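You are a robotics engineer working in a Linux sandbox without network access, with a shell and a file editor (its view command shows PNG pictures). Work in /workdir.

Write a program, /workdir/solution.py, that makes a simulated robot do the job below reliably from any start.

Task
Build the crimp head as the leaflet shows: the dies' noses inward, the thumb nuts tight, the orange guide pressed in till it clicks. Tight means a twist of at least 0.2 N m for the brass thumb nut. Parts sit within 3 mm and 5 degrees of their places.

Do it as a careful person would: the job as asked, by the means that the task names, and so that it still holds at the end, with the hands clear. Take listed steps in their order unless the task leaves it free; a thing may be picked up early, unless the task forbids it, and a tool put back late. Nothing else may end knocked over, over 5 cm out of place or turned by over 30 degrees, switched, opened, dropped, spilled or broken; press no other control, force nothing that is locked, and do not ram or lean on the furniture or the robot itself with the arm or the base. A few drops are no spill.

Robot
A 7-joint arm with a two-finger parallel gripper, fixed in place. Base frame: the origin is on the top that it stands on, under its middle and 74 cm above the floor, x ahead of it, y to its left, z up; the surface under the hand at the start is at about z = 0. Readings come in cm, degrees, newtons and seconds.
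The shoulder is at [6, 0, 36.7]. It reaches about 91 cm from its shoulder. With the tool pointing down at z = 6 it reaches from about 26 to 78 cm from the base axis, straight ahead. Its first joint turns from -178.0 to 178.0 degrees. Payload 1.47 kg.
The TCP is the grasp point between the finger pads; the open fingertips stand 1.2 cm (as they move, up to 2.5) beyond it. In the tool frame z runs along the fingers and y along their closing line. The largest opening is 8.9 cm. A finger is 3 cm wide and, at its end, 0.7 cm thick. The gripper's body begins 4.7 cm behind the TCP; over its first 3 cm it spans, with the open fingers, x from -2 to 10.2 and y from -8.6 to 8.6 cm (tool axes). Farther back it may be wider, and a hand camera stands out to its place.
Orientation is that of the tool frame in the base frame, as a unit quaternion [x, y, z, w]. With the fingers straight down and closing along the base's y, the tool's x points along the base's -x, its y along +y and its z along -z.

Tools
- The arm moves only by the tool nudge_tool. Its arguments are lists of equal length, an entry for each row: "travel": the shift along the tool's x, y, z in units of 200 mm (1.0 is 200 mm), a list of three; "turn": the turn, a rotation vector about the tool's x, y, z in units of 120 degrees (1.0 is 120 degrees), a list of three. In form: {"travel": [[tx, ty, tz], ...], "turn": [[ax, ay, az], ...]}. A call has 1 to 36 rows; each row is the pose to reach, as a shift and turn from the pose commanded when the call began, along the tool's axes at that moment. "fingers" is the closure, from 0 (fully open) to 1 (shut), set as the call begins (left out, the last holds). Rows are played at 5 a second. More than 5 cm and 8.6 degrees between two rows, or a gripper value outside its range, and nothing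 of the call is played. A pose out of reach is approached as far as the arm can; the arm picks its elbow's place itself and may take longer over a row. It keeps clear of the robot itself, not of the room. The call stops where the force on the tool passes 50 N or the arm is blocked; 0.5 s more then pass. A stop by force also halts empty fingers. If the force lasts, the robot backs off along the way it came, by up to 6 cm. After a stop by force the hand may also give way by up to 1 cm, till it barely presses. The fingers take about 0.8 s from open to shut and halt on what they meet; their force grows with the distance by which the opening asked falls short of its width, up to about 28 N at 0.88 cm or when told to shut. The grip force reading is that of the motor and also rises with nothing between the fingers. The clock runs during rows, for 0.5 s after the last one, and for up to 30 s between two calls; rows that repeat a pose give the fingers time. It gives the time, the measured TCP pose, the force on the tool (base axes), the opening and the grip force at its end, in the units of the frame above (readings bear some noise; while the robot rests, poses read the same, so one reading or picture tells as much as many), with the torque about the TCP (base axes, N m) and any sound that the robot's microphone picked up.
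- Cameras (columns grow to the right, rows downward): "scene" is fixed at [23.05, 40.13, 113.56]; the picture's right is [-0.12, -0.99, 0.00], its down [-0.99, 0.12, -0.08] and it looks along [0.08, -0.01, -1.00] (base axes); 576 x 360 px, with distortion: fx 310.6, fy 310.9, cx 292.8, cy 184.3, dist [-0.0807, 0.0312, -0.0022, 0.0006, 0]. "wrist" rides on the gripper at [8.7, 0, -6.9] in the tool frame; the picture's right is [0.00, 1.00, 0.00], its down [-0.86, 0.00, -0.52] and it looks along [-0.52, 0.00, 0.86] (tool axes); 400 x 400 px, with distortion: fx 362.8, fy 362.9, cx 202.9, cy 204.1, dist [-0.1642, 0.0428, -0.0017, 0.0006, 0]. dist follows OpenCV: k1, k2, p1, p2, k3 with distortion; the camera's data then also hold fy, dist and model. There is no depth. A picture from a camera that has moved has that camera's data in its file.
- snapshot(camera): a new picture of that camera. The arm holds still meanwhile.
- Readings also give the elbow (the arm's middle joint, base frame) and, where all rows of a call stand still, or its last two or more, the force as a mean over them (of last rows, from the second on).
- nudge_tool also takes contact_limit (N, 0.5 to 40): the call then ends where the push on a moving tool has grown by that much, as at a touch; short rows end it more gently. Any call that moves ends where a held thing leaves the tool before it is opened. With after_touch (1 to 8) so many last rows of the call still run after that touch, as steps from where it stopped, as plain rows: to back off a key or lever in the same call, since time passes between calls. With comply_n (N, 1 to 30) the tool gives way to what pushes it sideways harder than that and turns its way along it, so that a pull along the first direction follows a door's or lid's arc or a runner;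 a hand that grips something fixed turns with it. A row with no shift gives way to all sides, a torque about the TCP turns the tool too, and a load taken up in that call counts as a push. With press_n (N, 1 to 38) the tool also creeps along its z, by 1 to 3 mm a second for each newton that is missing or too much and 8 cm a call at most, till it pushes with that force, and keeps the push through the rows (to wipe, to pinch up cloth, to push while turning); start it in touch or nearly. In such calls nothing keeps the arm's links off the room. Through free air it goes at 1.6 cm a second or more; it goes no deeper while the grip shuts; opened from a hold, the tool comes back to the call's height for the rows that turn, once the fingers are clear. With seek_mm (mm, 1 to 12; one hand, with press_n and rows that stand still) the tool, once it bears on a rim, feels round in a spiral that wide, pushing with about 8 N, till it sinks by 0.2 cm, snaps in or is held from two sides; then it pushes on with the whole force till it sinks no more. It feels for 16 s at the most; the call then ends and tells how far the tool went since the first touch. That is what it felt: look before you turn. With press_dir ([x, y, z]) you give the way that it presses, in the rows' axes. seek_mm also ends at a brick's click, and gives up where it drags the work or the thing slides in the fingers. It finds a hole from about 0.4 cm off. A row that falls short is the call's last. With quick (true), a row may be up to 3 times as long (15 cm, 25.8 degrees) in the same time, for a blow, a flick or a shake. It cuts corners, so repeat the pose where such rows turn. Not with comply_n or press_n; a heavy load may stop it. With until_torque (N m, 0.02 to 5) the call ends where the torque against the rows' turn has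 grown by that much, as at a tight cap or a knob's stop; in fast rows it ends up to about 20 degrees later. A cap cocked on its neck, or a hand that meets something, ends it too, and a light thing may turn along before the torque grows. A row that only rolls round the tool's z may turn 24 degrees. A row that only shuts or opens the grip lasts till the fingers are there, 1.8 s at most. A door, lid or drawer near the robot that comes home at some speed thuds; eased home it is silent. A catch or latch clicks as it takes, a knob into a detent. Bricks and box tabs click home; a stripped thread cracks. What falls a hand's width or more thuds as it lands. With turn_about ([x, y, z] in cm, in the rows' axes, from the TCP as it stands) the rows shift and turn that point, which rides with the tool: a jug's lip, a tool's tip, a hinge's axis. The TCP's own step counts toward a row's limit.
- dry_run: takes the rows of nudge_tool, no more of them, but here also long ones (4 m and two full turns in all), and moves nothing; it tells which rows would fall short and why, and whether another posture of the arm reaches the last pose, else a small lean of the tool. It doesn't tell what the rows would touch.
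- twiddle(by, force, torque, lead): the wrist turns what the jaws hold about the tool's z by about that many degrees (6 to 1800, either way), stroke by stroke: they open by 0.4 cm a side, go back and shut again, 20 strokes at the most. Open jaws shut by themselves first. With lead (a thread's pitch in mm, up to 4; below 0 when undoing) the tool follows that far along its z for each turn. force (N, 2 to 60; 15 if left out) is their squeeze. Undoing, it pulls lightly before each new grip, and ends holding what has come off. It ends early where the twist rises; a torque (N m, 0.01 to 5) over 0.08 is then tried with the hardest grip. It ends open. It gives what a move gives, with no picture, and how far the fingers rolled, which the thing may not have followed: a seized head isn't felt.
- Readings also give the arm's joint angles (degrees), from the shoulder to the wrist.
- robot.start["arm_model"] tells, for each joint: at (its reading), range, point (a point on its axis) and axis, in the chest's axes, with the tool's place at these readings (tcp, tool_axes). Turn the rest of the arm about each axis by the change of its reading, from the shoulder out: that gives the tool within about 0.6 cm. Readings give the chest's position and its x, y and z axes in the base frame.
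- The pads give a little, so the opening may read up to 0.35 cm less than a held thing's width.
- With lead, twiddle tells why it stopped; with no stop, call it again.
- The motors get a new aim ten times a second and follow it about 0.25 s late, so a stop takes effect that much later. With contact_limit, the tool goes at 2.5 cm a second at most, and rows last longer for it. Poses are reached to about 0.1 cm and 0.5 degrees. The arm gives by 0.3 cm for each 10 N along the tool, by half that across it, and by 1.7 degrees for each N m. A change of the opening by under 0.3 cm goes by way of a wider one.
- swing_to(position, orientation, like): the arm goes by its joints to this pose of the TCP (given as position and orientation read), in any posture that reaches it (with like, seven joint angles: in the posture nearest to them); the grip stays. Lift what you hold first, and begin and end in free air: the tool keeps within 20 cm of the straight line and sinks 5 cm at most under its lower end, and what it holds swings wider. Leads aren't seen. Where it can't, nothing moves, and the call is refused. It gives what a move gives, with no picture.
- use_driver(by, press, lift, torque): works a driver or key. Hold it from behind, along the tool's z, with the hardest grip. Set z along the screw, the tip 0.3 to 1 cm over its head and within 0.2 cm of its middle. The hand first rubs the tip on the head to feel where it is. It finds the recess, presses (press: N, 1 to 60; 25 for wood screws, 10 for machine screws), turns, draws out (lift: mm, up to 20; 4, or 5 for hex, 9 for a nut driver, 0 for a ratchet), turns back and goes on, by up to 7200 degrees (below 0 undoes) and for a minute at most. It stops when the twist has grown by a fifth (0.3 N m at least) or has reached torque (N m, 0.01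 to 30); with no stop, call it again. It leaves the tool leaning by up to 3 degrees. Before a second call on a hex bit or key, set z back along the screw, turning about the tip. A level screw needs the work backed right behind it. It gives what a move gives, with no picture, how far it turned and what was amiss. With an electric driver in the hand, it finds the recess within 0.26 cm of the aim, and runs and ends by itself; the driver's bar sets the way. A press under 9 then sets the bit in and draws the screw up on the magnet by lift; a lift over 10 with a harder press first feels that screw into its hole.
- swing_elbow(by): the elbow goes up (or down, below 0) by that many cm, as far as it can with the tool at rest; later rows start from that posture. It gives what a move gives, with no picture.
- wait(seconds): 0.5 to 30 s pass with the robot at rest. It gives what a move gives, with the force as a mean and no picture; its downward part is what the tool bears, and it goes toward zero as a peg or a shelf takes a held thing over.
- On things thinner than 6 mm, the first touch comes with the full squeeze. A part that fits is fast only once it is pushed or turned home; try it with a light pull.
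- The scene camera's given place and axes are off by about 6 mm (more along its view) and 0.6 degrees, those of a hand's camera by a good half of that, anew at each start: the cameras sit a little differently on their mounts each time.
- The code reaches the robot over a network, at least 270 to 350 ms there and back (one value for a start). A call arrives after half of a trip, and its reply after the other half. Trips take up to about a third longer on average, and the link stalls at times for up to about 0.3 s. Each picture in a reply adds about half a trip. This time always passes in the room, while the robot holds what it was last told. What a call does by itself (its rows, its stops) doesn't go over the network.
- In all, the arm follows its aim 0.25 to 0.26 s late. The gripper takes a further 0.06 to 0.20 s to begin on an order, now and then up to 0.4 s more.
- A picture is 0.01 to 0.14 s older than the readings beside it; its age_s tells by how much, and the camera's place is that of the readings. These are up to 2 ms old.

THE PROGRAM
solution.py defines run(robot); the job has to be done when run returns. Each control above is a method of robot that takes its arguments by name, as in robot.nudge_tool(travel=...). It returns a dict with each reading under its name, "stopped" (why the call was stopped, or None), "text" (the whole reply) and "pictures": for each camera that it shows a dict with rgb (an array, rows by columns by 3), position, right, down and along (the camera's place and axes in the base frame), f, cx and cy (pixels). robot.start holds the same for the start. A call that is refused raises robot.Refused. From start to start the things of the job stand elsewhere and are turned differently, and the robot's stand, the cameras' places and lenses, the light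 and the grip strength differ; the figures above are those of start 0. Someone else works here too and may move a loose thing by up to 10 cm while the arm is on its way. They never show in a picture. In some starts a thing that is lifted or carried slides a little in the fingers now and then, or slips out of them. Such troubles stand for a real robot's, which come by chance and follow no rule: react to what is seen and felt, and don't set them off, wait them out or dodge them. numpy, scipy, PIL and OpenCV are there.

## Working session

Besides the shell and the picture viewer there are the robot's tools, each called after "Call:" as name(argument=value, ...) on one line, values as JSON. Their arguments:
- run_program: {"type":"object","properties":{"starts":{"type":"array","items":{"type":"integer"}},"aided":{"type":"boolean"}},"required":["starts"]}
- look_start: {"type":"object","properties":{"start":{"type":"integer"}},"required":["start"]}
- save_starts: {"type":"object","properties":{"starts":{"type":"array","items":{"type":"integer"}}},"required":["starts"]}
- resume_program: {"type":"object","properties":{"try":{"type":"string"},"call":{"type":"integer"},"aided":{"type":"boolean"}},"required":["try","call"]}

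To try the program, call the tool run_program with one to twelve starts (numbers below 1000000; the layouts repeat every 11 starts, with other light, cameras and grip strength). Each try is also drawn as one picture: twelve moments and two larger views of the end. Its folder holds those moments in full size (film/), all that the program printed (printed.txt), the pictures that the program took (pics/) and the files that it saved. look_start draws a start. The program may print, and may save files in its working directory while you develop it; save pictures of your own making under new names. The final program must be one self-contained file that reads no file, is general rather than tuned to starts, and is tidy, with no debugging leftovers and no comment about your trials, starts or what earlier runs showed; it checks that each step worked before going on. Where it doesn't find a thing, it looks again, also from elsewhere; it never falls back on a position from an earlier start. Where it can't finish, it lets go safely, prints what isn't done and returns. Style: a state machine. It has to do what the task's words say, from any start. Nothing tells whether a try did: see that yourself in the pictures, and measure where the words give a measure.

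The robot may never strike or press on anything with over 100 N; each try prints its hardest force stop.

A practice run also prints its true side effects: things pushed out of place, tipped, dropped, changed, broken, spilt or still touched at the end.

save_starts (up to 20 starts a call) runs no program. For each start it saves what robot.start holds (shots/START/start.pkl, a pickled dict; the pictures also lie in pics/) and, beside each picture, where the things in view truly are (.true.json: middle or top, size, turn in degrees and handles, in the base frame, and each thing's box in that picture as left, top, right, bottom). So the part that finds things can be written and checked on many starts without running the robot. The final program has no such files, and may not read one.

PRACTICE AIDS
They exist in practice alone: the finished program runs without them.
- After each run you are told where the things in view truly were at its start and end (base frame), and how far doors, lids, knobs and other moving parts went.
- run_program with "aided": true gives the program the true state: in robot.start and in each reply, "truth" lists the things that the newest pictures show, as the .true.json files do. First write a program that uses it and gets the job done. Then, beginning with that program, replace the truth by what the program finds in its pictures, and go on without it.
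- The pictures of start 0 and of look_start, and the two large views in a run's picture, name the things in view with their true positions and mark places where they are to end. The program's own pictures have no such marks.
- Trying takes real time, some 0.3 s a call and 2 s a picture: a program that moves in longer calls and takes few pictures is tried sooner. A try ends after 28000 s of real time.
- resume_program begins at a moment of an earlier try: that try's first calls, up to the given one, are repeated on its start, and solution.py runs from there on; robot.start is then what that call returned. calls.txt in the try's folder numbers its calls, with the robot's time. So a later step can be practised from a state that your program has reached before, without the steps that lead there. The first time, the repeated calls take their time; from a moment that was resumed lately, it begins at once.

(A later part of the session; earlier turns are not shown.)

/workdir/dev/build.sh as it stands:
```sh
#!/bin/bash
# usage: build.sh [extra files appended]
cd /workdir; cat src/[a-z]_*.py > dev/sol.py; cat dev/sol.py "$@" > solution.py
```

```bash
cd /workdir && cat src/c_parts.py src/e_bench.py
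```

```text
# ---------------------------------------------------------------------------------- finding parts

@dataclass(eq=False)
class Part:
    kind: Kind
    pose: np.ndarray
    match: float = 0.0

    @property
    def middle(self):
        return carry(self.pose, self.kind.middle)

    @property
    def body(self):
        return self.kind.solids, self.pose

    @property
    def upright(self):
        return tilt(self.pose) < 5

    def near(self, point, distance):
        return np.linalg.norm((self.middle - point)[:2]) < distance


class Stencil:
    """Compares a kind's silhouette with the patch of a picture round a point."""

    def __init__(self, picture, kind, point, slack, ignored):
        self.picture, self.kind, self.point = picture, kind, point
        scale = picture.scale_at(point)
        self.zoom = min(1.0, 22 / (kind.radius * scale))
        self.border = max(2, round(0.3 * min(kind.radius, 3) * scale * self.zoom))
        self.half = int(1.3 * kind.radius * scale * self.zoom) + self.border
        self.slack = int(slack * scale * self.zoom) + 1
        self.pixel = picture.project(point)
        reach = self.half + self.slack
        warp = np.c_[self.zoom * np.eye(2), reach - self.zoom * self.pixel]
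        layers = np.dstack([2 * picture.colours[kind.colour] - 1, 2 * picture.colours['bright'] - 1, np.ones(picture.size)])
        patch = cv2.warpAffine(np.float32(layers * ~ignored[..., None]), warp, (2 * reach + 1,) * 2)
        self.patch, self.seen = np.ascontiguousarray(patch[..., :2]), patch[..., 2]

    def template(self, pose):
        labels = np.zeros((2 * self.half + 1,) * 2, np.uint8)
        shapes = [(carry(pose, solid.corners), 2 if solid is NOSE else 1) for solid in self.kind.solids]
        for corners, label in sorted(shapes, key=lambda shape: -np.linalg.norm(shape[0].mean(0) - self.picture.eye)):
            pixels = (self.picture.project(corners) - self.pixel) * self.zoom + self.half
            cv2.fillConvexPoly(labels, cv2.convexHull(np.int32(16 * pixels)), label, shift=4)
        inside = cv2.erode(labels, disc(1)) / 2.0 > 0
        inside = (inside + np.float32(labels > 0)) / 2
        around = (cv2.dilate(labels, disc(self.border)) > 0) - inside
        nose, body = inside * (labels == 2), inside * (labels == 1)
        tone = 0.3 * (nose / (nose.sum() + 4) - body / body.sum()) if self.kind is DIE else 0 * inside
        return np.float32(np.dstack([inside / inside.sum() - around / around.sum(), tone]))

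    def match(self, attitude):
        """The best match (up to 1) in this attitude, the ray to the part's middle, and the share that was in sight."""
        template = self.template(shift(self.point) @ attitude @ shift(-self.kind.middle))
        weights = abs(template).sum(2)
        scores = cv2.matchTemplate(self.patch, template, cv2.TM_CCORR)
        row, column = np.unravel_index(scores.argmax(), scores.shape)
        seen = (self.seen[row:row + len(weights), column:column + len(weights)] * weights).sum()
        ray = self.picture.ray(self.pixel + (np.array([column, row]) - self.slack) / self.zoom)
        return scores.max() / max(seen, 0.6 * weights.sum()), ray, seen / weights.sum()


def attitudes(kind, rest):
    """The kind's attitudes in this rest, in steps of the turn about the vertical."""
    round_about = kind is not DIE and abs(rest[2, 2]) > 0.99
    return [turn(Z, angle) @ rest for angle in ([0] if round_about else np.arange(0, 360, 10))]


def blobs(picture, kind, centre, reach, ignored):
    """Points near the centre, at the height of a part on its level, where a patch of the kind's colour stands out."""
    size = 0.4 * kind.radius
    step = size / 3
    ground = level_grid(centre, reach + 3 * size, step, centre[2] + kind.middle[2])
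    layer = picture.sample(picture.colours[kind.colour] * ~ignored, ground)
    response = cv2.GaussianBlur(layer, (0, 0), 3) - cv2.GaussianBlur(layer, (0, 0), 8)
    peaks = (response == cv2.dilate(response, disc(5))) & (response > 0.25)
    return [point for point in ground[peaks] if np.linalg.norm((point - centre)[:2]) < reach]


def on_bench(picture, part):
    """The share of the part's surroundings that is green bench."""
    ring = cv2.dilate(np.uint8(picture.cover_of(*part.body)), disc(2)) > 0
    wide = cv2.dilate(np.uint8(ring), disc(int(1.2 * picture.scale_at(part.middle)))) > 0
    ring = wide & ~ring & ~picture.fingers
    return picture.colours['bench' if part.kind is DIE else 'greenish'][ring].mean() if ring.any() else 0


def hidden_by(picture, known):
    return np.any([picture.fingers] + [picture.cover_of(solids, pose, grow=1) for solids, pose in known], axis=0)


def find_parts(picture, kind, centre, reach, known, rest):
    """What looks like this kind in this rest, near the centre and on its level, apart from the known bodies."""
    ignored = hidden_by(picture, known)
    parts = []
    for point in blobs(picture, kind, centre, reach, ignored):
        stencil = Stencil(picture, kind, point, 0.6 * kind.radius, ignored)
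        (match, ray, seen), attitude = max(((stencil.match(attitude), attitude) for attitude in attitudes(kind, rest)),
                                           key=lambda trial: trial[0][0])
        if match > 0.5 and seen > 0.6:
            height = carry(kind.resting(attitude, centre), kind.middle)[2]
            place = picture.eye + ray * (height - picture.eye[2]) / ray[2]
            parts.append(Part(kind, kind.resting(attitude, (*place[:2], centre[2])), match))
    return parts


def support(picture, part, known=()):
    """How well the picture shows the part's silhouette at its pose, and the share of it that is in sight."""
    if not picture.within(picture.project(part.middle)):
        return 0.0, 0.0
    stencil = Stencil(picture, part.kind, part.middle, 0.2, hidden_by(picture, known))
    match, _, seen = stencil.match(frame(np.zeros(3), part.pose[:3, :3]))
    return match, seen


def cover_turned(pictures, pose):
    """The cover's pose, turned till its holes lie on the dark spots."""
    def darkness(pose):
        holes = carry(pose, COVER_HOLES + COVER_TOP * Z)
        return sum(picture.sample(picture.light - local_mean(picture.light, picture.colours['blue']), holes).sum()
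                   for picture in pictures)
    return min((pose @ turn(Z, angle) for angle in range(-60, 60, 2)), key=darkness)


def bush_turned(pictures, pose):
    """The bush's pose, turned end for end if the pictures show its blind hole to be at the other end."""
    points, tangents = circle(0.55, BUSH_TOP * Z, 0.1)

    def votes(pose):
        top = carry(pose, BUSH_TOP * Z)
        rims = [find_edges(picture, picture.logs, carry(pose, points), tangents @ pose[:3, :3].T,
                           max(1, 0.12 * picture.scale_at(top)))[2] for picture in pictures
                if picture.shows(top, 15) and (picture.eye - top) @ pose[:3, 2] > 0.3 * np.linalg.norm(picture.eye - top)]
        return sum(np.sign(np.median(strengths) - 0.2) for strengths in rims)
    return max(pose, pose @ shift(BUSH_TOP * Z) @ ON_HEAD, key=votes)


def settle_on_level(pictures, part, known=(), reach=0.3):
    """The part with its place and turn on its level fitted to the edges, and the share of its edges that fit."""
    kind, pose = part.kind, part.pose
    spreads = [0.5, 0.5, 0, 0, 0, 12 if kind is DIE or 10 < tilt(pose) < 170 else 0]
    if kind is COVER:
        pose = cover_turned(pictures, refine(pictures, kind, pose, spreads, known, reach)[0])
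        spreads[5] = 12
    if kind is BUSH:
        pose = bush_turned(pictures, refine(pictures, kind, pose, spreads, known, reach)[0])
    pose, share = refine(pictures, kind, pose, spreads, known, reach)
    return Part(kind, pose, part.match), share


def follow(picture, part, known):
    """The part fitted to a near picture of the place where it was last seen, or None if it does not lie so.

    A round part may turn out to lie in another rest; a die must not fit better with its nose the other way.
    """
    kind, place = part.kind, np.r_[part.middle[:2], part.kind.foot(part.pose)]
    found, share = settle_on_level([picture], part, known, 0.5)
    if kind is DIE:
        about = Part(kind, kind.resting(turn(Z, 180) @ part.pose, place))
        if settle_on_level([picture], about, known, 0.5)[1] > max(share + 0.05, 0.5):
            return None
    elif kind is not COVER:
        for rival in (rival for rest in kind.rests for rival in find_parts(picture, kind, place, 1.5, known, rest)):
            rival, fit = settle_on_level([picture], rival, known)
            if fit > max(share + 0.1, 0.5):
                found, share = rival, fit
    return found if share > 0.35 else None


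def judge(pictures, part, known):
    """The part fitted to all the pictures that show it, with a match that counts silhouettes and edges."""
    views = [(picture, *support(picture, part, known)) for picture in pictures]
    views = sorted((view for view in views if view[2] > 0.7), key=lambda view: -view[1])[:3]
    if not views or views[0][1] < 0.5 or max(on_bench(picture, part) for picture, _, _ in views) < 0.45:
        return Part(part.kind, part.pose, 0.0)
    part, share = settle_on_level([picture for picture, match, _ in views if match > 0.6 * views[0][1]], part, known)
    trials = [support(picture, part, known) for picture, _, _ in views]
    matches = [match * (0.4 + 0.6 * seen) for match, seen in trials]
    part.match = 0.25 * max(matches) + 0.25 * np.mean(matches) + 0.5 * share
    return part


def best_apart(parts, angle=181):
    """Of fits that overlap and differ by less than the angle, only the best; in doubt, the upright one."""
    kept = []
    for part in sorted(parts, key=lambda part: -part.match - 0.04 * part.upright):
        if all(np.linalg.norm(part.middle - other.middle) > 1.7 or angle_between(part.pose, other.pose) > angle
               for other in kept):
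            kept.append(part)
    return kept


def read_bench(pictures, centre, reach, known, any_rest):
    """The loose parts that these pictures show near the centre, resting on its level, the surest first."""
    fields = [(picture, picture.on_level(picture.centre, centre[2]), 0.85 * (picture.eye[2] - centre[2]))
              for picture in pictures]
    fields = [field if field[2] < 0.6 * reach else (field[0], centre, reach) for field in fields]
    parts = []
    for kind in KINDS:
        for rest in kind.rests if any_rest else [UPRIGHT]:
            sightings = [part for picture, middle, radius in fields
                         for part in find_parts(picture, kind, middle, radius, known, rest)]
            parts += [judge(pictures, part, known) for part in best_apart(sightings, 25)]
    return [part for part in best_apart(parts) if part.match > 0.55]


def newcomers(picture, before, kind, known):
    """The rays to the patches of the kind's colour and size which an earlier picture from the same place lacks."""
    marks = np.float32(picture.centre + 100 * np.array([(-1, -1), (-1, 1), (1, 1), (1, -1)]))
    warp = cv2.getPerspectiveTransform(np.float32(before.project([picture.on_level(mark, 0) for mark in marks])), marks)
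    then = cv2.warpPerspective(np.dstack(before.logs), warp, picture.size[::-1], borderMode=cv2.BORDER_REPLICATE)
    now = cv2.GaussianBlur(np.dstack(picture.logs), (0, 0), 0.7)
    change = np.maximum(now - cv2.dilate(then, disc(1)), cv2.erode(then, disc(1)) - now).max(2)
    new = np.uint8((change > 0.1) & (picture.colours[kind.colour] > 0.5) & ~hidden_by(picture, known))
    new = cv2.morphologyEx(cv2.morphologyEx(new, cv2.MORPH_OPEN, disc(1)), cv2.MORPH_CLOSE, disc(4))
    _, _, stats, centres = cv2.connectedComponentsWithStats(new)
    rays = []
    for area, centre in zip(stats[1:, cv2.CC_STAT_AREA], centres[1:]):
        point = picture.on_level(centre, 2)
        size = kind.radius * picture.scale_at(point)
        if 0.35 < area / size ** 2 < 4.5 and picture.shows(point, size):
            rays.append((picture.eye, picture.ray(centre)))
    return rays


def spot_strays(pictures, earlier, kind, known):
    """The middles of parts that have come to lie anywhere and anyhow since the earlier pictures, the surest first."""
    rays = [ray for picture, before in zip(pictures, earlier) for ray in newcomers(picture, before, kind, known)]

    def crossing(rays):
        across = [np.eye(3) - np.outer(way, way) for _, way in rays]
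        return np.linalg.lstsq(sum(across), sum(plane @ eye for plane, (eye, _) in zip(across, rays)), rcond=None)[0]

    def passing(point):
        return [(eye, way) for eye, way in rays if np.linalg.norm(np.cross(point - eye, way)) < 0.3 + 0.2 * kind.radius]

    bundles = sorted((passing(crossing(pair)) for pair in combinations(rays, 2)), key=len, reverse=True)
    points = []
    for bundle in (bundle for bundle in bundles if len(bundle) > 1):
        point = crossing(bundle)
        if (-0.5 < point[2] < 11 and 2 * len(bundle) >= sum(picture.shows(point, 20) for picture in pictures)
                and all(np.linalg.norm(point - other) > 4 for other in points)):
            points.append(point)
    return points


def visible_edges(picture, kind, pose, known):
    """The part's edge points that the picture can show, and their tangents, in the part's frame."""
    eye = carry(inverse(pose), picture.eye)
    spacing = 3 / picture.scale_at(pose[:3, 3])
    edges = [solid.edges(eye, spacing) for solid in kind.solids]
    edges += [circle(radius, centre, spacing / 2) for radius, centre in kind.rings]
    points, tangents = (np.vstack(arrays) for arrays in zip(*edges))
    hidden = np.any([solid.hides(points, eye, -0.02) for solid in kind.solids], axis=0)
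    for solids, place in [(finger_shapes(picture.width), picture.tool), *known]:
        local = carry(inverse(place) @ pose, points)
        for solid in solids:
            hidden |= solid.hides(local, carry(inverse(place), picture.eye), 0.05)
    hidden |= ~picture.within(picture.project(carry(pose, points)), 4)
    return points[~hidden], tangents[~hidden]


def refine(pictures, kind, pose, spreads, known=(), reach=0.25, axes=np.eye(4)):
    """Fits the part's edges to the pictures'. spreads says how far it may shift along and turn about the axes.

    Gives the pose, and the share of its edges that the pictures show there.
    """
    pivot = frame(carry(pose, kind.middle), axes[:3, :3])
    free = np.nonzero(spreads)[0]
    start = inverse(pivot) @ pose

    def place(values):
        return pivot @ twist(values @ np.eye(6)[free]) @ start

    def misses(values):
        moved = place(values)
        return np.concatenate([((picture.project(carry(moved, points)) - pixels) * normals).sum(1)
                               for picture, (points, pixels, normals) in zip(pictures, found)])

    values = np.zeros(len(free))
    for share in (1, 1, 0.6, 0.4, 0):
        pose, found, count = place(values), [], 0
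        for picture in pictures:
            points, tangents = visible_edges(picture, kind, pose, known)
            span = max(2, share * reach * picture.scale_at(pose[:3, 3]))
            if len(points):
                pixels, normals, strengths = find_edges(picture, picture.logs, carry(pose, points),
                                                        tangents @ pose[:3, :3].T, span)
                clear = strengths > 0.1
                found.append((points[clear], pixels[clear], normals[clear]))
            else:
                found.append((points, points[:, :2], points[:, :2]))
            count += len(points)
        if sum(len(points) for points, _, _ in found) < 12:
            return pose, 0.0
        if len(free):
            values = solve(misses, values, np.array(spreads)[free] / 3, max(0.7, span / 4))
    return place(values), np.exp(-np.square(misses(values))).sum() / count


# ---------------------------------------------------------------------------------- the bench

class Bench:
    """A map of where the bench is bare, and of where something tall may stand on it or beside it."""
    REACH, STEP, LOW_THINGS = 105, 0.5, 1.3

    def __init__(self, pictures, housing, bodies):
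        self.level = housing[2, 3]
        self.ground = level_grid(ARM_AXIS, self.REACH, self.STEP, self.level)
        green, showy = np.zeros(self.ground.shape[:2]), np.full(self.ground.shape[:2], np.nan)
        for picture in pictures:
            colours, unseen = picture.colours, np.where(picture.fingers, np.nan, 0)
            covered = np.any([picture.cover_of(solids, pose, grow=4) for solids, pose in bodies], axis=0)
            usual = np.average(picture.light, weights=colours['bench'] + 1e-6)
            striking = np.maximum(ramp(picture.light / usual, 0.75, 1.0), colours['blue'])
            green = np.fmax(green, picture.sample(np.maximum(colours['bench'], covered) + unseen, self.ground, np.nan))
            showy = np.fmin(showy, picture.sample(cv2.dilate(striking, disc(6)) + unseen, self.ground, np.nan))
        patches, _ = ndimage.label(cv2.morphologyEx(np.uint8(green > 0.5), cv2.MORPH_OPEN, disc(2)))
        bare = patches == self.at(patches, housing[:3, 3])
        patches, _ = ndimage.label(~bare)
        areas = np.bincount(patches.ravel())[patches] * self.STEP ** 2
        bare |= areas < 4
        beyond = ~bare & (areas > 350)
        self.room = ndimage.distance_transform_edt(bare) * self.STEP
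        self.spots = self.ground[::4, ::4][self.room[::4, ::4] > 2]
        self.cluttered = np.float32(~bare)
        self.hazard = cv2.GaussianBlur(np.float32(beyond * (0.08 + np.nan_to_num(showy, nan=0.5))), (0, 0), 3)
        self.elbow_room = ndimage.distance_transform_edt(self.hazard < 0.7) * self.STEP

    def at(self, layer, points):
        cells = np.rint((points[..., :2] - self.ground[0, 0, :2]) / self.STEP).astype(int).clip(0, len(layer) - 1)
        return layer[cells[..., 1], cells[..., 0]]

    def danger(self, tool):
        """How likely the hand is to meet something tall there, from 0 to 1."""
        points = carry(tool, hand(3.0)[1])
        hazards = np.r_[self.at(self.hazard, points[points[:, 2] < Arm.OVERHEAD]), 0]
        return (hazards.max() + 2 * hazards.mean()) / 3

    def overreach(self, tool):
        """How much the outstretched forearm lies low over something tall, from 0 to 1."""
        wrist = wrist_of(tool)
        forearm = wrist + np.outer(np.linspace(0.1, 0.4, 6), ARM_AXIS - wrist)
        return (ramp(self.at(self.elbow_room, forearm), 5, 0).mean()
                * ramp(reach_of(wrist), 48, 60) * ramp(wrist[2], 36, 30))
```

```bash
cd /workdir && cat src/d_arm.py
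```

```text
# ---------------------------------------------------------------------------------- the arm

class Kinematics:
    """The arm's model, to choose postures with the elbow up and away from the walls."""

    def __init__(self, start):
        model, chest = start['arm_model'], np.array(start['chest position'])
        self.axes = np.array(model['axis']) / np.linalg.norm(model['axis'], axis=1)[:, None]
        self.points = np.array(model['point']) + chest
        self.rest = np.array(model['at'])
        self.tool = frame(np.array(model['tcp']) + chest, np.array(model['tool_axes']).T)

    def forward(self, joints):
        pose, points, axes = np.eye(4), [], []
        for axis, point, angle in zip(self.axes, self.points, joints - self.rest):
            axes.append(pose[:3, :3] @ axis)
            points.append(carry(pose, point))
            step = turn(axis, angle)
            step[:3, 3] = point - step[:3, :3] @ point
            pose = pose @ step
        return pose @ self.tool, np.array(points), np.array(axes)

    def posture(self, goal):
        """Joint angles for this tool pose in an easy posture, or None."""
        azimuth = bearing(goal[:3, 3] - ARM_AXIS)
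        for roll in (0, 45, -45):
            joints = np.array([azimuth, 15, 0, 130, roll, 35, wrist_roll(goal)])
            for step in range(45):
                pose, points, axes = self.forward(joints)
                error = np.r_[goal[:3, 3] - pose[:3, 3], 20 * np.radians(rotation_vector(goal @ inverse(pose)))]
                if np.linalg.norm(error) < 0.02:
                    break
                slopes = np.vstack([np.cross(axes, pose[:3, 3] - points).T, 20 * axes.T])
                stiffness = np.array([0.05, 0.05, 2.0, 1e4 if joints[3] >= 179 and step > 8 else 0.05, 0.1, 0.05, 0.05])
                pull = np.radians(joints) * [0, 0, 1.0 if step < 10 else 0, 0, 0, 0, 0]
                change = np.degrees(np.linalg.solve(slopes.T @ slopes + np.diag(stiffness), slopes.T @ error - pull))
                joints += change * min(1, 20 / max(abs(change).max(), 1e-9))
                joints[3] = np.clip(joints[3], 36, 179)
            else:
                if joints[3] < 90:
                    return None
                continue
            if joints[1] > -30 and joints[5] > -85 and (abs(joints[[2, 4, 6]]) < (30, 100, 163)).all():
                return joints
        return None


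def wrist_roll(pose):
    """About the last joint's angle at this tool pose: 0 with the camera facing away from the robot."""
    return wrap(bearing(pose[:3, 3] - ARM_AXIS) - heading(pose) - 180)


def aimed_at(target, distance, yaw, pitch):
    """The tool pose at which the wrist camera sees the target from that far, pitch degrees below the level."""
    attitude = pointing_down(yaw, 58.9 - pitch)
    camera = attitude @ CAMERA_MOUNT
    return shift(target - distance * camera[:3, 2] - camera[:3, 3]) @ attitude


def reach_of(point):
    return np.linalg.norm((point - ARM_AXIS)[..., :2], axis=-1)


def wrist_of(tool):
    return backed(tool, 23)[:3, 3]


def wrist_reach(tool):
    return reach_of(wrist_of(tool))


def line(start, goal, step, last_joint=0):
    """Poses on the way to the goal: straight, but clear of the robot, and turning as the last joint allows."""
    swing = wrap(bearing(goal[:3, 3] - ARM_AXIS) - bearing(start[:3, 3] - ARM_AXIS))
    spin = swing + last_joint + wrap(wrist_roll(start) - last_joint) - wrist_roll(goal)
    if abs(wrap(spin)) < 12:
        spin = wrap(spin)
    rest = rotation_vector(inverse(turn(Z, spin) @ start) @ goal)
    way = goal[:3, 3] - start[:3, 3]
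    count = int(np.ceil(max(np.linalg.norm(way) / step, (abs(spin) + np.linalg.norm(rest)) / 7.5, 1)))
    attitude, nearest = frame(np.zeros(3), start[:3, :3]), min(reach_of(start[:3, 3]), reach_of(goal[:3, 3]))
    poses = []
    for share in np.arange(1, count + 1) / count:
        point = start[:3, 3] + share * way
        point += max(0, nearest - reach_of(point)) * spoke(bearing(point - ARM_AXIS))
        poses.append(shift(point) @ turn(Z, share * spin) @ attitude @ twist(np.r_[0, 0, 0, share * rest]))
    return poses


class Blocked(Exception):
    """The tool did not get where it was sent."""


class Dropped(Exception):
    """The held part has left the fingers."""


class Arm:
    """Moves the tool in the base frame and keeps the newest readings."""
    OVERHEAD = 28

    def __init__(self, robot):
        self.robot = robot
        self.kinematics = Kinematics(robot.start)
        self.reading = robot.start
        self.bias = np.zeros(3)
        self.mount_error = np.eye(4)
        self.grey = (0, 0)
        self.holding = False
        self.sounds = ''

    @property
    def pose(self):
        return frame(np.array(self.reading['position']) - self.bias,
                     Rotation.from_quat(self.reading['orientation']).as_matrix())

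    @property
    def width(self):
        return self.reading['width']

    def has_heard(self, sound):
        """Whether that sound has come since the fingers last shut."""
        return sound in self.sounds

    def look(self):
        data = self.robot.snapshot(camera='wrist')['pictures']['wrist']
        return Picture(data, self.width, self.mount_error, self.grey)

    def call(self, control, **arguments):
        """Tells whether the call ran to its end."""
        try:
            self.reading = control(**arguments)
        except self.robot.Refused as refusal:
            raise Blocked(refusal)
        self.sounds += str(self.reading.get('heard', ''))
        if self.holding and (self.width < 0.6 or 'left the tool' in (self.reading['stopped'] or '')):
            self.holding = False
            raise Dropped
        return not self.reading['stopped']

    def play(self, poses, **options):
        """Plays these poses as rows. Tells whether nothing stopped the tool."""
        for first in range(0, len(poses), 36):
            steps = [inverse(self.pose) @ pose for pose in poses[first:first + 36]]
            if not self.call(self.robot.nudge_tool, travel=[(step[:3, 3] / 20).tolist() for step in steps],
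                             turn=[(rotation_vector(step) / 120).tolist() for step in steps], **options):
                return False
        return True

    def way_through(self, goals, step):
        poses = line(self.pose, goals[0], step, self.reading['joint angles'][6])
        return poses + [pose for start, goal in zip(goals, goals[1:]) for pose in line(start, goal, step)]

    def is_at(self, goal, distance, angle):
        return np.linalg.norm(self.pose[:3, 3] - goal[:3, 3]) < distance and angle_between(self.pose, goal) < angle

    def move(self, *goals, step=3.5):
        """Goes through the goals in free air."""
        self.lift_elbow()
        if not self.play(self.way_through(goals, step)):
            raise Blocked(self.reading['stopped'])
        if not self.is_at(goals[-1], 0.7, 3):
            if not self.play(self.way_through(goals[-1:], step)) or not self.is_at(goals[-1], 1.5, 6):
                raise Blocked('the tool fell short')

    def lift_elbow(self):
        """Brings back an elbow that has wandered to the side, where it could meet a wall."""
        aside = spoke(bearing(wrist_of(self.pose) - ARM_AXIS) + 90)
        if abs((self.reading['elbow'] - ARM_AXIS) @ aside) > 8:
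            self.call(self.robot.swing_elbow, by=25)

    def follow_route(self, poses):
        """Goes through the poses; in short legs if the tool's lean changes much, since the elbow wanders then."""
        legs = 1 + int(np.ptp([lean_of(pose) for pose in poses]) // 20)
        for leg in np.array_split(poses, legs):
            self.move(*leg)
        self.lift_elbow()

    def settle(self, goal, tolerance):
        """Corrects what the readings show is missing to the goal."""
        for _ in range(4):
            if not self.is_at(goal, tolerance, 8 * tolerance):
                self.move(goal, goal)

    def feel_to(self, *goals, limit=4.0, step=0.5):
        """Goes through the goals until the tool touches something. Tells whether it arrived untouched."""
        return self.play(self.way_through(goals, step), contact_limit=limit)

    def press(self, force, rows=12, **options):
        """Pushes straight down with this force."""
        self.play([self.pose] * rows, press_n=force, press_dir=(-self.pose[2, :3]).tolist(), **options)

    def swing(self, goal):
        """Goes by the joints to the goal, in the easy posture."""
        joints = self.kinematics.posture(goal)
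        if joints is None or not self.call(self.robot.swing_to, position=(goal[:3, 3] + self.bias).tolist(),
                                           orientation=Rotation.from_matrix(goal[:3, :3]).as_quat().tolist(),
                                           like=joints.tolist()):
            raise Blocked('no way by the joints')

    def overhead(self, pose, height=OVERHEAD):
        """The pose raised to that height, and brought toward the middle of the arm's reach as far as that needs."""
        high = raised(pose, max(0, height - pose[2, 3]))
        inward = np.sign(45 - wrist_reach(pose)) * spoke(bearing(pose[:3, 3] - ARM_AXIS))
        options = (shift(distance * inward) @ high for distance in range(0, 25, 3))
        return next((option for option in options if self.kinematics.posture(option) is not None), high)

    def rise(self, height=OVERHEAD):
        """Goes up; near the robot, where rows would let the elbow wander, the upper part by the joints."""
        if self.pose[2, 3] < height - 1:
            goal = self.overhead(self.pose, height)
            askew = wrist_reach(self.pose) < 42 and abs(self.reading['joint angles'][2]) > 15
            if askew and self.kinematics.posture(goal) is not None:
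                self.move(self.overhead(self.pose, 17))
                self.swing(goal)
            else:
                self.move(goal)

    def travel(self, goal, careful=False, height=OVERHEAD):
        """Goes up, over and down to the goal; if careful, it feels its way down."""
        self.rise(height)
        self.swing(self.overhead(goal, height))
        if careful and not self.feel_to(goal, limit=6, step=1):
            raise Blocked('something is in the way')
        if not self.is_at(goal, 0.7, 3):
            self.move(goal)

    def open_to(self, width):
        self.holding = False
        if abs(self.width - width) > 0.25:
            self.play([self.pose], fingers=float(np.clip(1 - width / OPEN, 0, 1)))

    def close_on(self, width, tolerance=0.3):
        """Shuts the fingers. Tells whether they hold a thing of that width."""
        self.play([self.pose], fingers=1.0)
        self.sounds = ''
        self.holding = abs(self.width - width) < tolerance and self.width > 0.8
        return self.holding
```

```bash
cd /workdir && cat src/f_plan.py
```

```text
@dataclass(eq=False)
class Seat:
    """A part's place in the head. rim is how far above its home a part on its way down first touches."""
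    kind: Kind
    pose: np.ndarray
    rim: float
    filled: bool = False


class World:
    """The housing with its seats in the leaflet's order, and the loose parts as they were last seen."""

    def __init__(self, housing):
        self.housing, self.level = housing, housing[2, 3]
        self.loose = []
        pocket, deck = DECK - POCKET_FLOOR, SHOULDER + COVER_TOP
        self.seats = [Seat(BUSH, housing @ shift(0, 0, POCKET_FLOOR), pocket),
                      *(Seat(DIE, housing @ turn(Z, angle) @ shift(2.95, 0, POCKET_FLOOR), pocket)
                        for angle in SLOT_ANGLES),
                      Seat(COVER, housing @ turn(Z, 60) @ shift(0, 0, SHOULDER), STUD_TOP - SHOULDER),
                      *(Seat(NUT, housing @ shift(stud + deck * Z), STUD_TOP - deck) for stud in STUDS),
                      Seat(GUIDE, housing @ shift(0, 0, SHOULDER + BOSS_TOP - SPIGOT), SPIGOT)]

    @property
    def open_seats(self):
        """The empty seats of the step that is next."""
        empty = [seat for seat in self.seats if not seat.filled]
        return [seat for seat in empty if seat.kind is empty[0].kind]

    def head(self, but=None):
        return [(HOUSING, self.housing)] + [(seat.kind.solids, seat.pose) for seat in self.seats
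                                            if seat.filled and seat is not but]

    def bodies(self, but=None):
        return self.head() + [(STAND, np.eye(4))] + [part.body for part in self.loose if part is not but]

    def free_room(self, points):
        """The level distance from each point to the nearest body."""
        return np.min([solid.distance(carry(inverse(place), points) * [1, 1, 0] + solid.low * Z)
                       for solids, place in [(HOUSING[:1], self.housing), (STAND, np.eye(4))] for solid in solids]
                      + [np.linalg.norm((points - part.middle)[:, :2], axis=1) - 0.8 * part.kind.radius
                         for part in self.loose], axis=0)

    def update(self, pictures, centre, reach, any_rest=True):
        """Replaces what is known of the parts near the centre by what the pictures show."""
        centre = np.r_[centre[:2], self.level]
        found = read_bench(pictures, centre, reach, self.head(), any_rest)

        def outdated(part):
            views = [picture for picture in pictures if support(picture, part, self.head())[1] > 0.9]
            return (any(part.near(other.middle, 1.7) for other in found)
                    or part.near(centre, reach) and views and settle_on_level(views, part, self.head())[1] < 0.45)
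        self.loose = found + [part for part in self.loose if not outdated(part)]


# ---------------------------------------------------------------------------------- planning

LIFT, HOVER = 4.2, 3.5
LEANS, STEEP = range(-60, 36, 5), -40


@dataclass(eq=False)
class Pick:
    """A way to take a part: to its seat, or to a better place on the bench, where the tool then has end_lean."""
    part: Part
    yaw: float
    lean: float
    tips: np.ndarray
    width: float
    end_lean: float
    cost: float = 0.0
    spare: float = 1.4
    seat: Seat = None

    @cached_property
    def tool(self):
        return backed(shift(self.tips) @ pointing_down(self.yaw, self.lean), fingertip(self.width))

    @property
    def grip(self):
        """The part's pose in the tool frame."""
        return inverse(self.tool) @ self.part.pose

    @property
    def opening(self):
        return self.width + self.spare

    @property
    def hover(self):
        return hover_over(self.tool)


def hover_over(tool):
    """The tool drawn back, with its fingers clear of whatever may stand on the bench."""
    return raised(backed(tool, HOVER), HOVER * (1 + tool[2, 2]) + HALF_FINGER * abs(tool[2, 0]))


def pinches(part):
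    """The tool's yaws at which the pads can lie on the part, each with the width and the points to hold it by."""
    kind, (along, across, up) = part.kind, part.pose[:3, :3].T
    waists = np.outer(kind.waists, Z)
    if kind is DIE:
        ways = [(across, kind.width, [*waists, (0.5, 0, 1.8), (-0.7, 0, 2.5)]), (along, 3.6, [(-0.6, 0, 2.7)]),
                (up, 3.4, [(0, 0, 1.7), (0.6, 0, 1.7), (-0.6, 0, 1.7)])]
    elif abs(up[2]) < 0.98:
        ways = [(np.cross(up, Z), kind.width, waists)]
    else:
        ways = [(spoke(bearing(part.middle - ARM_AXIS) + angle), kind.width, waists) for angle in range(0, 180, 15)]
    return [(bearing(closing) + side, width, carry(part.pose, points))
            for closing, width, points in ways if abs(closing[2]) < 0.2 for side in (-90, 90)]


def seat_picks(part):
    """The picks with which the part can go straight to its seat."""
    kind = part.kind
    return [Pick(part, yaw, lean, carry(part.pose, kind.hold) + HALF_FINGER * abs(np.sin(np.radians(lean))) * Z,
                 width, lean, abs(lean) / 15)
            for yaw, width, _ in pinches(part) if part.upright and width == kind.width
            for lean in (range(-25, 26, 5) if kind is COVER else [0])]


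def bench_picks(part):
    """The picks that bring the part within easy reach and, where it lies, turn it toward upright."""
    kind, turning = part.kind, 5 * round(min(tilt(part.pose), 90) / 5)
    picks = []
    for (yaw, width, waists), change in product(pinches(part) if kind is not COVER else [], {0, -turning, turning}):
        after = kind.resting(pointing_down(yaw, change) @ inverse(pointing_down(yaw)) @ part.pose, np.zeros(3))
        if tilt(after) > tilt(part.pose) - abs(change) + 8:
            continue
        before, later = waists[:, 2] - kind.foot(part.pose), carry(after @ inverse(part.pose), waists)[:, 2]
        for lean, skim, fall in product(LEANS, (0.15, 0.8), (0.25, 0.7, 1.1) if tilt(after) > 15 else [0.25]):
            if lean > STEEP and lean + change in LEANS:
                index, aside, depth, bite = pad_place([before - skim, later + fall], [lean, lean + change])
                tips = waists[index] + carry(pointing_down(yaw, lean), (-aside, 0, depth))
                cost = 1.5 + 5 * (0.8 - bite) + abs(lean) / 40 + tilt(after) / 10 + (width != kind.width) / 2 + skim + 2 * fall
                picks += [Pick(part, yaw, lean, tips, width, lean + change, cost)] * (bite > 0.15)
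    return picks


def blind_picks(part):
    """Wide pinches from above, for a part of which only the middle is known."""
    span = part.kind.width if part.kind is COVER else min(part.kind.radius, 2) * 2
    return [Pick(part, yaw, lean, part.middle + carry(pointing_down(yaw), (aside, 0, depth)), span - 1.4, lean,
                 abs(lean) / 8 + abs(aside) + 2 * (0.9 - depth) + 4 - spare, spare)
            for yaw, lean, aside, depth, spare in product(range(0, 360, 15), (0, -20, 20), (0, -0.8, 0.8),
                                                          (0.9, 0.5, 0.1), (3.6, 2.8, 2.1))]


def pad_place(heights, leans):
    """Which of some points of a part can lie best on the pads, at these heights and leans, with the fingers off the bench.

    Gives its index, its offset across the pad, its depth behind the tip, and its distance from the pad's nearest edge.
    """
    asides = np.arange(-1.2, 1.3, 0.1)
    depths = np.min([(height[:, None] - HALF_FINGER * abs(np.sin(lean)) + asides * np.sin(lean)) / np.cos(lean)
                     for height, lean in zip(heights, np.radians(leans))], axis=0).clip(None, 0.8)
    bites = np.minimum(depths, HALF_FINGER - abs(asides))
    merits = bites - 0.01 * abs(asides) - 0.1 * (np.arange(len(bites)) > 0)[:, None]
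    index, column = np.unravel_index(merits.argmax(), merits.shape)
    return index, asides[column], depths[index, column], float(bites[index, column])


class Planner:
    """Chooses tool poses and ways that are in reach and keep clear of things."""

    def __init__(self, kinematics, world, bench):
        self.kinematics, self.world, self.bench = kinematics, world, bench
        self.failed = []

    def reaches(self, *tools):
        """Whether the arm has an easy posture for each of the poses, with its wrist clear of things."""
        for tool in tools:
            joints = self.kinematics.posture(tool)
            if joints is None:
                return False
            wrist = self.kinematics.forward(joints)[1][5]
            around = circle(8, wrist - 4 * Z, 2)[0]
            if wrist[2] < 16 and (wrist[2] < self.world.level + 7.4 or self.bench.at(self.bench.hazard, around).max() > 0.2
                                  or clearance([], around, np.eye(4), self.world.head()) < 1
                                  or gap(shift(wrist), self.world.housing) < 8):
                return False
        return True

    def awkwardness(self, tool):
        sideways = tool[:3, 2] @ spoke(bearing(tool[:3, 3] - ARM_AXIS) + 90)
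        roll, danger = abs(wrist_roll(tool)), self.bench.danger(tool)
        return (9 * danger + 30 * ramp(danger, 0.28, 0.6) + (roll / 180) ** 2 + 9 * ramp(roll, 155, 180)
                + 6 * self.bench.overreach(tool) + 4 * sideways ** 2 + ramp(wrist_reach(tool), 28, 12) ** 2)

    def strain(self, tool, opening, bodies):
        """The cost of having the hand there; infinite if it would touch."""
        shapes, points = hand(round(opening, 1))
        room = clearance(shapes, points, tool, bodies)
        points = carry(tool, points)
        low = points[points[:, 2] < self.world.level + Bench.LOW_THINGS]
        if room < 0.15 or points[:, 2].min() < self.world.level - 0.25:
            return np.inf
        return (self.awkwardness(tool) + 4 * max(0, 1 - room) ** 2
                + 25 * self.bench.at(self.bench.cluttered, low).sum() / (len(low) + 10))

    def hidden(self, part, tool):
        """The share of the part that the head hides from the wrist camera at this tool pose."""
        points, eye = carry(part.pose, part.kind.corners), (tool @ CAMERA_MOUNT)[:3, 3]
        return np.any([solid.hides(carry(inverse(place), points), carry(inverse(place), eye), 0.2)
                       for solids, place in self.world.head() for solid in solids], axis=0).mean()

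    def doubts(self, point):
        """How often it has gone wrong at this place."""
        return sum(gap(tool, shift(point)) < 3 for tool in self.failed)

    def cheapest(self, picks, best=None, suits=lambda pick: True):
        """The cheapest of the picks that is clear, in reach and suits, unless the best so far is cheaper."""
        for pick in picks:
            pick.cost += sum(4 for tool in self.failed if gap(tool, pick.tool) < 3 and angle_between(tool, pick.tool) < 25)
        for pick in sorted(picks, key=lambda pick: pick.cost):
            bound = best.cost if best else np.inf
            if pick.cost < bound:
                pick.cost += self.strain(pick.tool, pick.opening, self.world.bodies(but=pick.part))
            if pick.cost < bound:
                pick.cost += 3 * (self.hidden(pick.part, pick.tool) + self.hidden(pick.part, pick.hover))
            if pick.cost < bound and self.can_lift(pick.tool) and suits(pick):
                best = pick
        return best

    def can_lift(self, tool):
        return self.reaches(tool, hover_over(tool), raised(tool, LIFT + 0.5))

    def pick(self, parts, near=None):
        """The best pick of any of the parts, or None; with near, rather one like that tool pose."""
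        def offers(source):
            picks = [pick for part in parts for pick in source(part)]
            picks += [replace(pick, spare=0.7, cost=pick.cost + 1) for pick in picks]
            for pick in picks:
                pick.cost += 8 * max(0, 0.68 - pick.part.match)
                pick.cost += 0 if near is None else min(angle_between(near, pick.tool) / 20, 1)
            return picks

        best = self.cheapest(offers(seat_picks), suits=lambda pick: self.seat_for(pick.grip))
        if best:
            best.seat = self.seat_for(best.grip)
        return self.cheapest(offers(bench_picks), best)

    def pinch(self, kind, point):
        """The best blind pick of a part whose middle is at the point, or None."""
        part = Part(kind, shift(np.r_[point[:2], max(point[2], self.world.level + 0.6)] - kind.middle))
        return self.cheapest(blind_picks(part),
                             suits=lambda pick: clearance(*hand(pick.width), pick.tool, self.world.bodies()) > 0)

    def seat_for(self, grip):
        """The open seat that the part in this grip should go to: first those that only one grip can fill."""
        outward = spoke(bearing(self.world.housing[:3, 3] - ARM_AXIS))
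        homes = [(seat, self.home(seat, grip)) for seat in self.world.open_seats]
        homes = [(self.awkwardness(home) - abs(seat.pose[:3, 0] @ outward), seat) for seat, home in homes if home is not None]
        return min(homes, key=lambda option: option[0])[1] if homes else None

    def home(self, seat, grip):
        """The tool's pose when the part in this grip is home in the seat, or None."""
        homes = [seat.pose @ turn(Z, angle) @ inverse(grip) for angle in range(0, 360, seat.kind.symmetry or 15)]
        if seat.kind is NUT:
            homes = [min(homes, key=lambda home: abs(wrist_roll(home) + 90))]
        return next((home for home in sorted(homes, key=self.awkwardness)
                     if abs(wrist_roll(home)) < 155 and self.reaches(home)), None)

    def onward(self, kind, pose):
        """The tool's poses, in the part's frame, of which one is needed to take it on when it rests so."""
        if tilt(pose) > 15:
            picks = sorted(bench_picks(Part(kind, pose)), key=lambda pick: pick.cost)[:1]
        else:
            picks = [pick for pick in seat_picks(Part(kind, np.eye(4))) if kind is DIE and self.seat_for(pick.grip)]
        return [inverse(pick.grip) for pick in picks]

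    def landed(self, pick, grip, tool):
        """The tool at the height where the held part, or else a finger, meets the bench."""
        fingers = carry(tool, hand(pick.width)[1])
        return raised(tool, self.world.level - min(pick.part.kind.foot(tool @ grip), fingers[:, 2].min()))

    def parking(self, pick, grip, lean, origin):
        """The tool's pose that sets the held part down on a free spot not far from its origin, or None."""
        kind, opening, spots, bodies = pick.part.kind, pick.opening, self.bench.spots, self.world.bodies()
        free = np.minimum(self.world.free_room(spots), self.bench.at(self.bench.room, spots)) - kind.radius
        middle, slack = (57, 7) if lean < STEEP else (46, 17)
        costs = (4 * ramp(free, 4.5, 0) ** 2 + np.linalg.norm(spots - origin, axis=1) / 40
                 + np.maximum(0, abs(reach_of(spots) - middle) - slack) * (0.05 if kind is COVER else 1)
                 + 2 * sum((np.linalg.norm(spots[:, :2] - tool[:2, 3], axis=1) < 4 for tool in self.failed), 0))
        onward = self.onward(kind, kind.resting(pointing_down(0, lean) @ grip, np.zeros(3)))
        best, least = None, np.inf
        for index in [index for index in np.argsort(costs) if free[index] > 0][:150]:
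            for roll in (0, 20, -20, 50, -50, 80, -80, 105, -105):
                if costs[index] + (roll / 180) ** 2 < least:
                    pose = kind.resting(pointing_down(bearing(spots[index] - ARM_AXIS) + 180 - roll, lean) @ grip, spots[index])
                    tool = self.landed(pick, grip, pose @ inverse(grip))
                    cost = costs[index] + self.strain(tool, opening, bodies)
                    if cost < least:
                        cost += min(9, min((self.strain(pose @ way, opening, bodies) + 9 * (not self.can_lift(pose @ way))
                                            for way in onward), default=0))
                    if cost < least and self.reaches(tool, hover_over(tool)):
                        best, least = tool, cost
        return best

    def detour(self, kind, start, goal):
        """The spot by way of which a part is carried over bare bench as far as may be."""
        spots = self.bench.spots
        spots = np.vstack([spots[abs(reach_of(spots) - 46) < 20], (start + goal) / 2])
        costs = 0
        for end in (start, goal):
            points = (end + np.linspace(0, 1, 16)[:, None, None] * (spots - end)).reshape(-1, 3)
            risks = (1 + 6 * ramp(self.bench.at(self.bench.room, points), 5, 0)
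                     + 3 * ramp(self.world.free_room(points) - kind.radius, 2, -1)
                     + 6 * ramp(self.bench.at(self.bench.elbow_room, points), 13, 5)
                     + 6 * ramp(np.linalg.norm((points - self.world.housing[:3, 3])[:, :2], axis=1), 11, 8))
            costs += risks.reshape(16, -1).mean(0) * np.linalg.norm((spots - end)[:, :2], axis=1)
        return spots[costs.argmin()]

    def crossing(self, kind, first, last):
        """Tool poses from the first to the last by way of the detour, turning where the hand has room for it."""
        corners = np.array([first[:3, 3], self.detour(kind, first[:3, 3], last[:3, 3]), last[:3, 3]])[:, :2]
        marks = np.r_[0, np.cumsum(np.linalg.norm(np.diff(corners, axis=0), axis=1) + 1e-3)]
        straight = line(first, last, 2.0 * (gap(first, last) + 1e-3) / marks[2] if marks[2] > 3 else 2.0)

        def pose_at(share, timing):
            pose = straight[round(share ** timing * (len(straight) - 1))]
            point = np.array([*(np.interp(share * marks[2], marks, axis) for axis in corners.T), pose[2, 3]])
            swing = turn(Z, bearing(point - ARM_AXIS) - bearing(pose[:3, 3] - ARM_AXIS))
            return frame(point, (swing @ pose)[:3, :3])
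        ways = [[pose_at(share, timing) for share in np.linspace(0, 1, len(straight) + 1)[1:]] for timing in (1, 3, 1 / 3)]
        return min(ways, key=lambda way: round(sum(map(self.bench.danger, way))))

    def route(self, kind, grip, start, goal):
        """Tool poses that lift the held part, and carry it just over all things to above the goal."""
        shapes, points = hand(round(kind.width, 1))
        bodies = self.world.bodies()
        start, goal = (raised(tool, max(0, self.world.level + LIFT - kind.foot(tool @ grip))) for tool in (start, goal))
        first, last = (tool @ turn(Y, lean_of(tool)) if lean_of(tool) < STEEP else tool for tool in (start, goal))
        poses = line(start, first, 2.0) + self.crossing(kind, first, last) + line(last, goal, 2.0)

        def rise_needed(tool):
            return next((rise for rise in np.arange(0, 12, 0.75)
                         if clearance(kind.solids, kind.corners, raised(tool, rise) @ grip, bodies) > 0.7
                         and clearance(shapes, points, raised(tool, rise), bodies) > 0.7), 0)
        heights = ndimage.maximum_filter1d([tool[2, 3] + rise_needed(tool) for tool in poses], 3)
        return [raised(tool, height - tool[2, 3]) for tool, height in zip(poses, heights)]

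    def views(self, target, distance, count):
        """Tool poses from which the wrist camera sees the target from different sides."""
        outward = bearing(target - ARM_AXIS) + 180
        options = [aimed_at(target, distance, outward + roll, pitch)
                   for roll in range(-150, 151, 30) for pitch in (55, 70, 85, 100)]
        bodies, chosen = self.world.bodies(), []
        for view in sorted(options, key=lambda view: self.strain(view, OPEN, bodies) + 2 * (1 + view[2, 2])):
            if (len(chosen) < count and all(abs(wrap(heading(view) - heading(other))) > 80 for other in chosen)
                    and self.strain(view, OPEN, bodies) < 6 and self.reaches(view)):
                chosen.append(view)
        return chosen
```

```bash
cd /workdir && cp -r src dev/src_v4 && dev/build.sh dev/trace.py dev/stray.py && python -c "import solution" && cat dev/sum.sh
```

```text
#!/bin/bash
# usage: sum.sh RUN [starts]: odd events only
cd /workdir/runs; r=$1; shift
for d in $(if [ $# -gt 0 ]; then for s in "$@"; do echo ${r}_start$s; done; else ls -d ${r}_*; fi); do echo "== $d $(tail -n +1 $d/printed.txt | tr '\n' ' ' | cut -c1-200)"
cut -c1-${W:-150} $d/notes.txt | grep -E "SPILL|TROUBLE|followed None|missed|tilt[1-9]|STATE (SEARCH|GIVE|BACK|FEEL)|REFUSED|Error|leant|felt|out of reach|posture${X:+|$X}" | grep -v -E '^ +[0-9]+ +[0-9.]+ +posture twiddle' | uniq -f2 | head -${N:-14}; done
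```

Call:
run_program(starts=[149,150,151,152], aided=true)

```text
start 149: the program ran to its end; ended at 2094 s after 736 calls; force stops 0; side effects: none; picture: runs/021_start149/film.png
truly, at the start (base frame, cm): brass nest bush middle [33.7, 30.8, 1.2], turned -87.0 degrees; crimp die middle [60.3, 27.7, 1.7], turned 61.0 degrees; crimp die middle [65.9, 26.2, 1.7], turned -179.0 degrees; crimp die middle [52.3, 23.7, 1.7], turned 76.0 degrees; crimp die middle [36.3, -6.3, 1.7], turned 65.0 degrees; crimp die middle [39.6, 21.8, 1.7], turned 35.0 degrees; crimp die middle [32.8, 20.1, 1.7], turned 173.0 degrees; blue head cover middle [21.5, 8.4, 1.1], turned -167.0 degrees; brass thumb nut middle [42.7, -7.2, 0.8], turned 102.0 degrees; brass thumb nut middle [61.3, -2.3, 0.8], turned 91.0 degrees; orange sleeve guide middle [45.2, 22.7, 1.2], turned -83.0 degrees
truly, at the end (base frame, cm): blue head cover middle [40.0, 10.0, 6.8], turned 180.0 degrees; brass thumb nut middle [40.0, 4.8, 7.1], turned 72.0 degrees; brass thumb nut middle [35.5, 12.6, 7.1], turned -149.0 degrees; brass thumb nut middle [44.5, 12.6, 7.1], turned -122.0 degrees; orange sleeve guide middle [40.0, 10.0, 8.1], turned 0.0 degrees; leaflet middle [40.8, -22.1, 13.3], turned -175.0 degrees
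The crimp head is built.
calls 736 time 2093.3

start 150: the program ran to its end; ended at 2107 s after 832 calls; force stops 0; side effects: none; picture: runs/021_start150/film.png
truly, at the start (base frame, cm): brass nest bush middle [37.0, 31.8, 1.2], turned 148.0 degrees; crimp die middle [45.4, 40.1, 1.7], turned -169.0 degrees; crimp die middle [25.5, 30.6, 1.7], turned -79.0 degrees; crimp die middle [62.3, 33.5, 1.7], turned -107.0 degrees; crimp die middle [44.3, 5.1, 1.7], turned 81.0 degrees; crimp die middle [63.4, 41.6, 1.7], turned 43.0 degrees; crimp die middle [60.5, 6.3, 1.7], turned 140.0 degrees; blue head cover middle [10.3, 28.8, 1.1], turned -144.0 degrees; brass thumb nut middle [56.6, 35.7, 0.8], turned 98.0 degrees; brass thumb nut middle [53.3, 41.7, 0.8], turned -28.0 degrees; brass thumb nut middle [69.2, 37.4, 0.8], turned -100.0 degrees; orange sleeve guide middle [47.3, 17.9, 1.2], turned -131.0 degrees; leaflet middle [40.5, -9.4, 13.3], turned 176.0 degrees; motor oil bottle middle [89.0, -10.0, 33.2], turned -170.0 degrees; lid middle [89.0, -10.0, 43.6], turned -170.0 degrees
truly, at the end (base frame, cm): blue head cover middle [35.0, 20.1, 6.8], turned -180.0 degrees; brass thumb nut middle [39.5, 22.6, 7.1], turned -12.0 degrees; brass thumb nut middle [30.5, 22.6, 7.1], turned 5.0 degrees; brass thumb nut middle [35.0, 14.8, 7.1], turned 53.0 degrees; orange sleeve guide middle [35.0, 20.1, 8.1], turned -67.0 degrees; leaflet middle [40.3, -10.4, 13.3], turned 174.0 degrees
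The crimp head is built.
calls 832 time 2107.3

start 151: the program ran to its end; ended at 1577 s after 530 calls; force stops 0; side effects: none; picture: runs/021_start151/film.png
truly, at the start (base frame, cm): brass nest bush middle [33.0, 34.5, 1.2], turned 119.0 degrees; crimp die middle [57.2, 42.1, 1.7], turned -9.0 degrees; crimp die middle [32.6, 42.0, 1.7], turned 150.0 degrees; crimp die middle [24.7, 30.9, 1.7], turned 75.0 degrees; crimp die middle [47.3, 22.9, 1.7], turned -8.0 degrees; crimp die middle [54.0, 32.7, 1.7], turned -50.0 degrees; crimp die middle [53.9, 21.4, 1.7], turned 177.0 degrees; blue head cover middle [26.8, 2.6, 1.1], turned 42.0 degrees; brass thumb nut middle [52.9, 52.8, 0.8], turned -44.0 degrees; brass thumb nut middle [27.7, 37.2, 0.8], turned -55.0 degrees; brass thumb nut middle [16.3, 19.6, 0.8], turned -116.0 degrees; orange sleeve guide middle [18.2, 11.7, 1.2], turned -46.0 degrees
truly, at the end (base frame, cm): blue head cover middle [35.4, 21.2, 6.8], turned 105.0 degrees; brass thumb nut middle [36.7, 26.3, 7.1], turned -124.0 degrees; brass thumb nut middle [39.0, 17.6, 7.1], turned -19.0 degrees; brass thumb nut middle [30.3, 19.9, 7.1], turned -55.0 degrees; orange sleeve guide middle [35.4, 21.2, 8.1], turned 53.0 degrees; leaflet middle [54.8, -3.5, 13.3], turned -142.0 degrees
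The crimp head is built.
calls 530 time 1576.9

start 152: the program ran to its end; ended at 2353 s after 935 calls; force stops 0; side effects: none; picture: runs/021_start152/film.png
truly, at the start (base frame, cm): brass nest bush middle [47.5, 14.3, 1.2], turned 13.0 degrees; crimp die middle [73.4, 34.7, 1.7], turned -169.0 degrees; crimp die middle [40.4, 14.9, 1.7], turned 118.0 degrees; crimp die middle [46.4, 34.6, 1.7], turned -102.0 degrees; crimp die middle [46.8, 44.5, 1.7], turned 60.0 degrees; crimp die middle [67.9, 39.0, 1.7], turned -123.0 degrees; crimp die middle [28.8, 15.9, 1.7], turned -161.0 degrees; blue head cover middle [15.3, 30.6, 1.1], turned -153.0 degrees; brass thumb nut middle [51.8, 14.5, 0.8], turned 84.0 degrees; brass thumb nut middle [70.1, 44.7, 0.8], turned 48.0 degrees; brass thumb nut middle [38.1, 42.5, 0.8], turned -137.0 degrees; orange sleeve guide middle [2.8, 28.9, 1.2], turned -98.0 degrees; leaflet middle [44.1, -0.6, 13.3], turned 174.0 degrees
truly, at the end (base frame, cm): blue head cover middle [40.0, 25.0, 6.8], turned -180.0 degrees; brass thumb nut middle [44.5, 27.6, 7.1], turned -120.0 degrees; brass thumb nut middle [40.0, 19.8, 7.1], turned 107.0 degrees; brass thumb nut middle [35.5, 27.6, 7.1], turned -45.0 degrees; orange sleeve guide middle [40.0, 25.0, 8.1], turned 116.0 degrees; leaflet middle [44.1, -0.6, 13.3], turned 174.0 degrees
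The crimp head is built.
calls 935 time 2353.1
```

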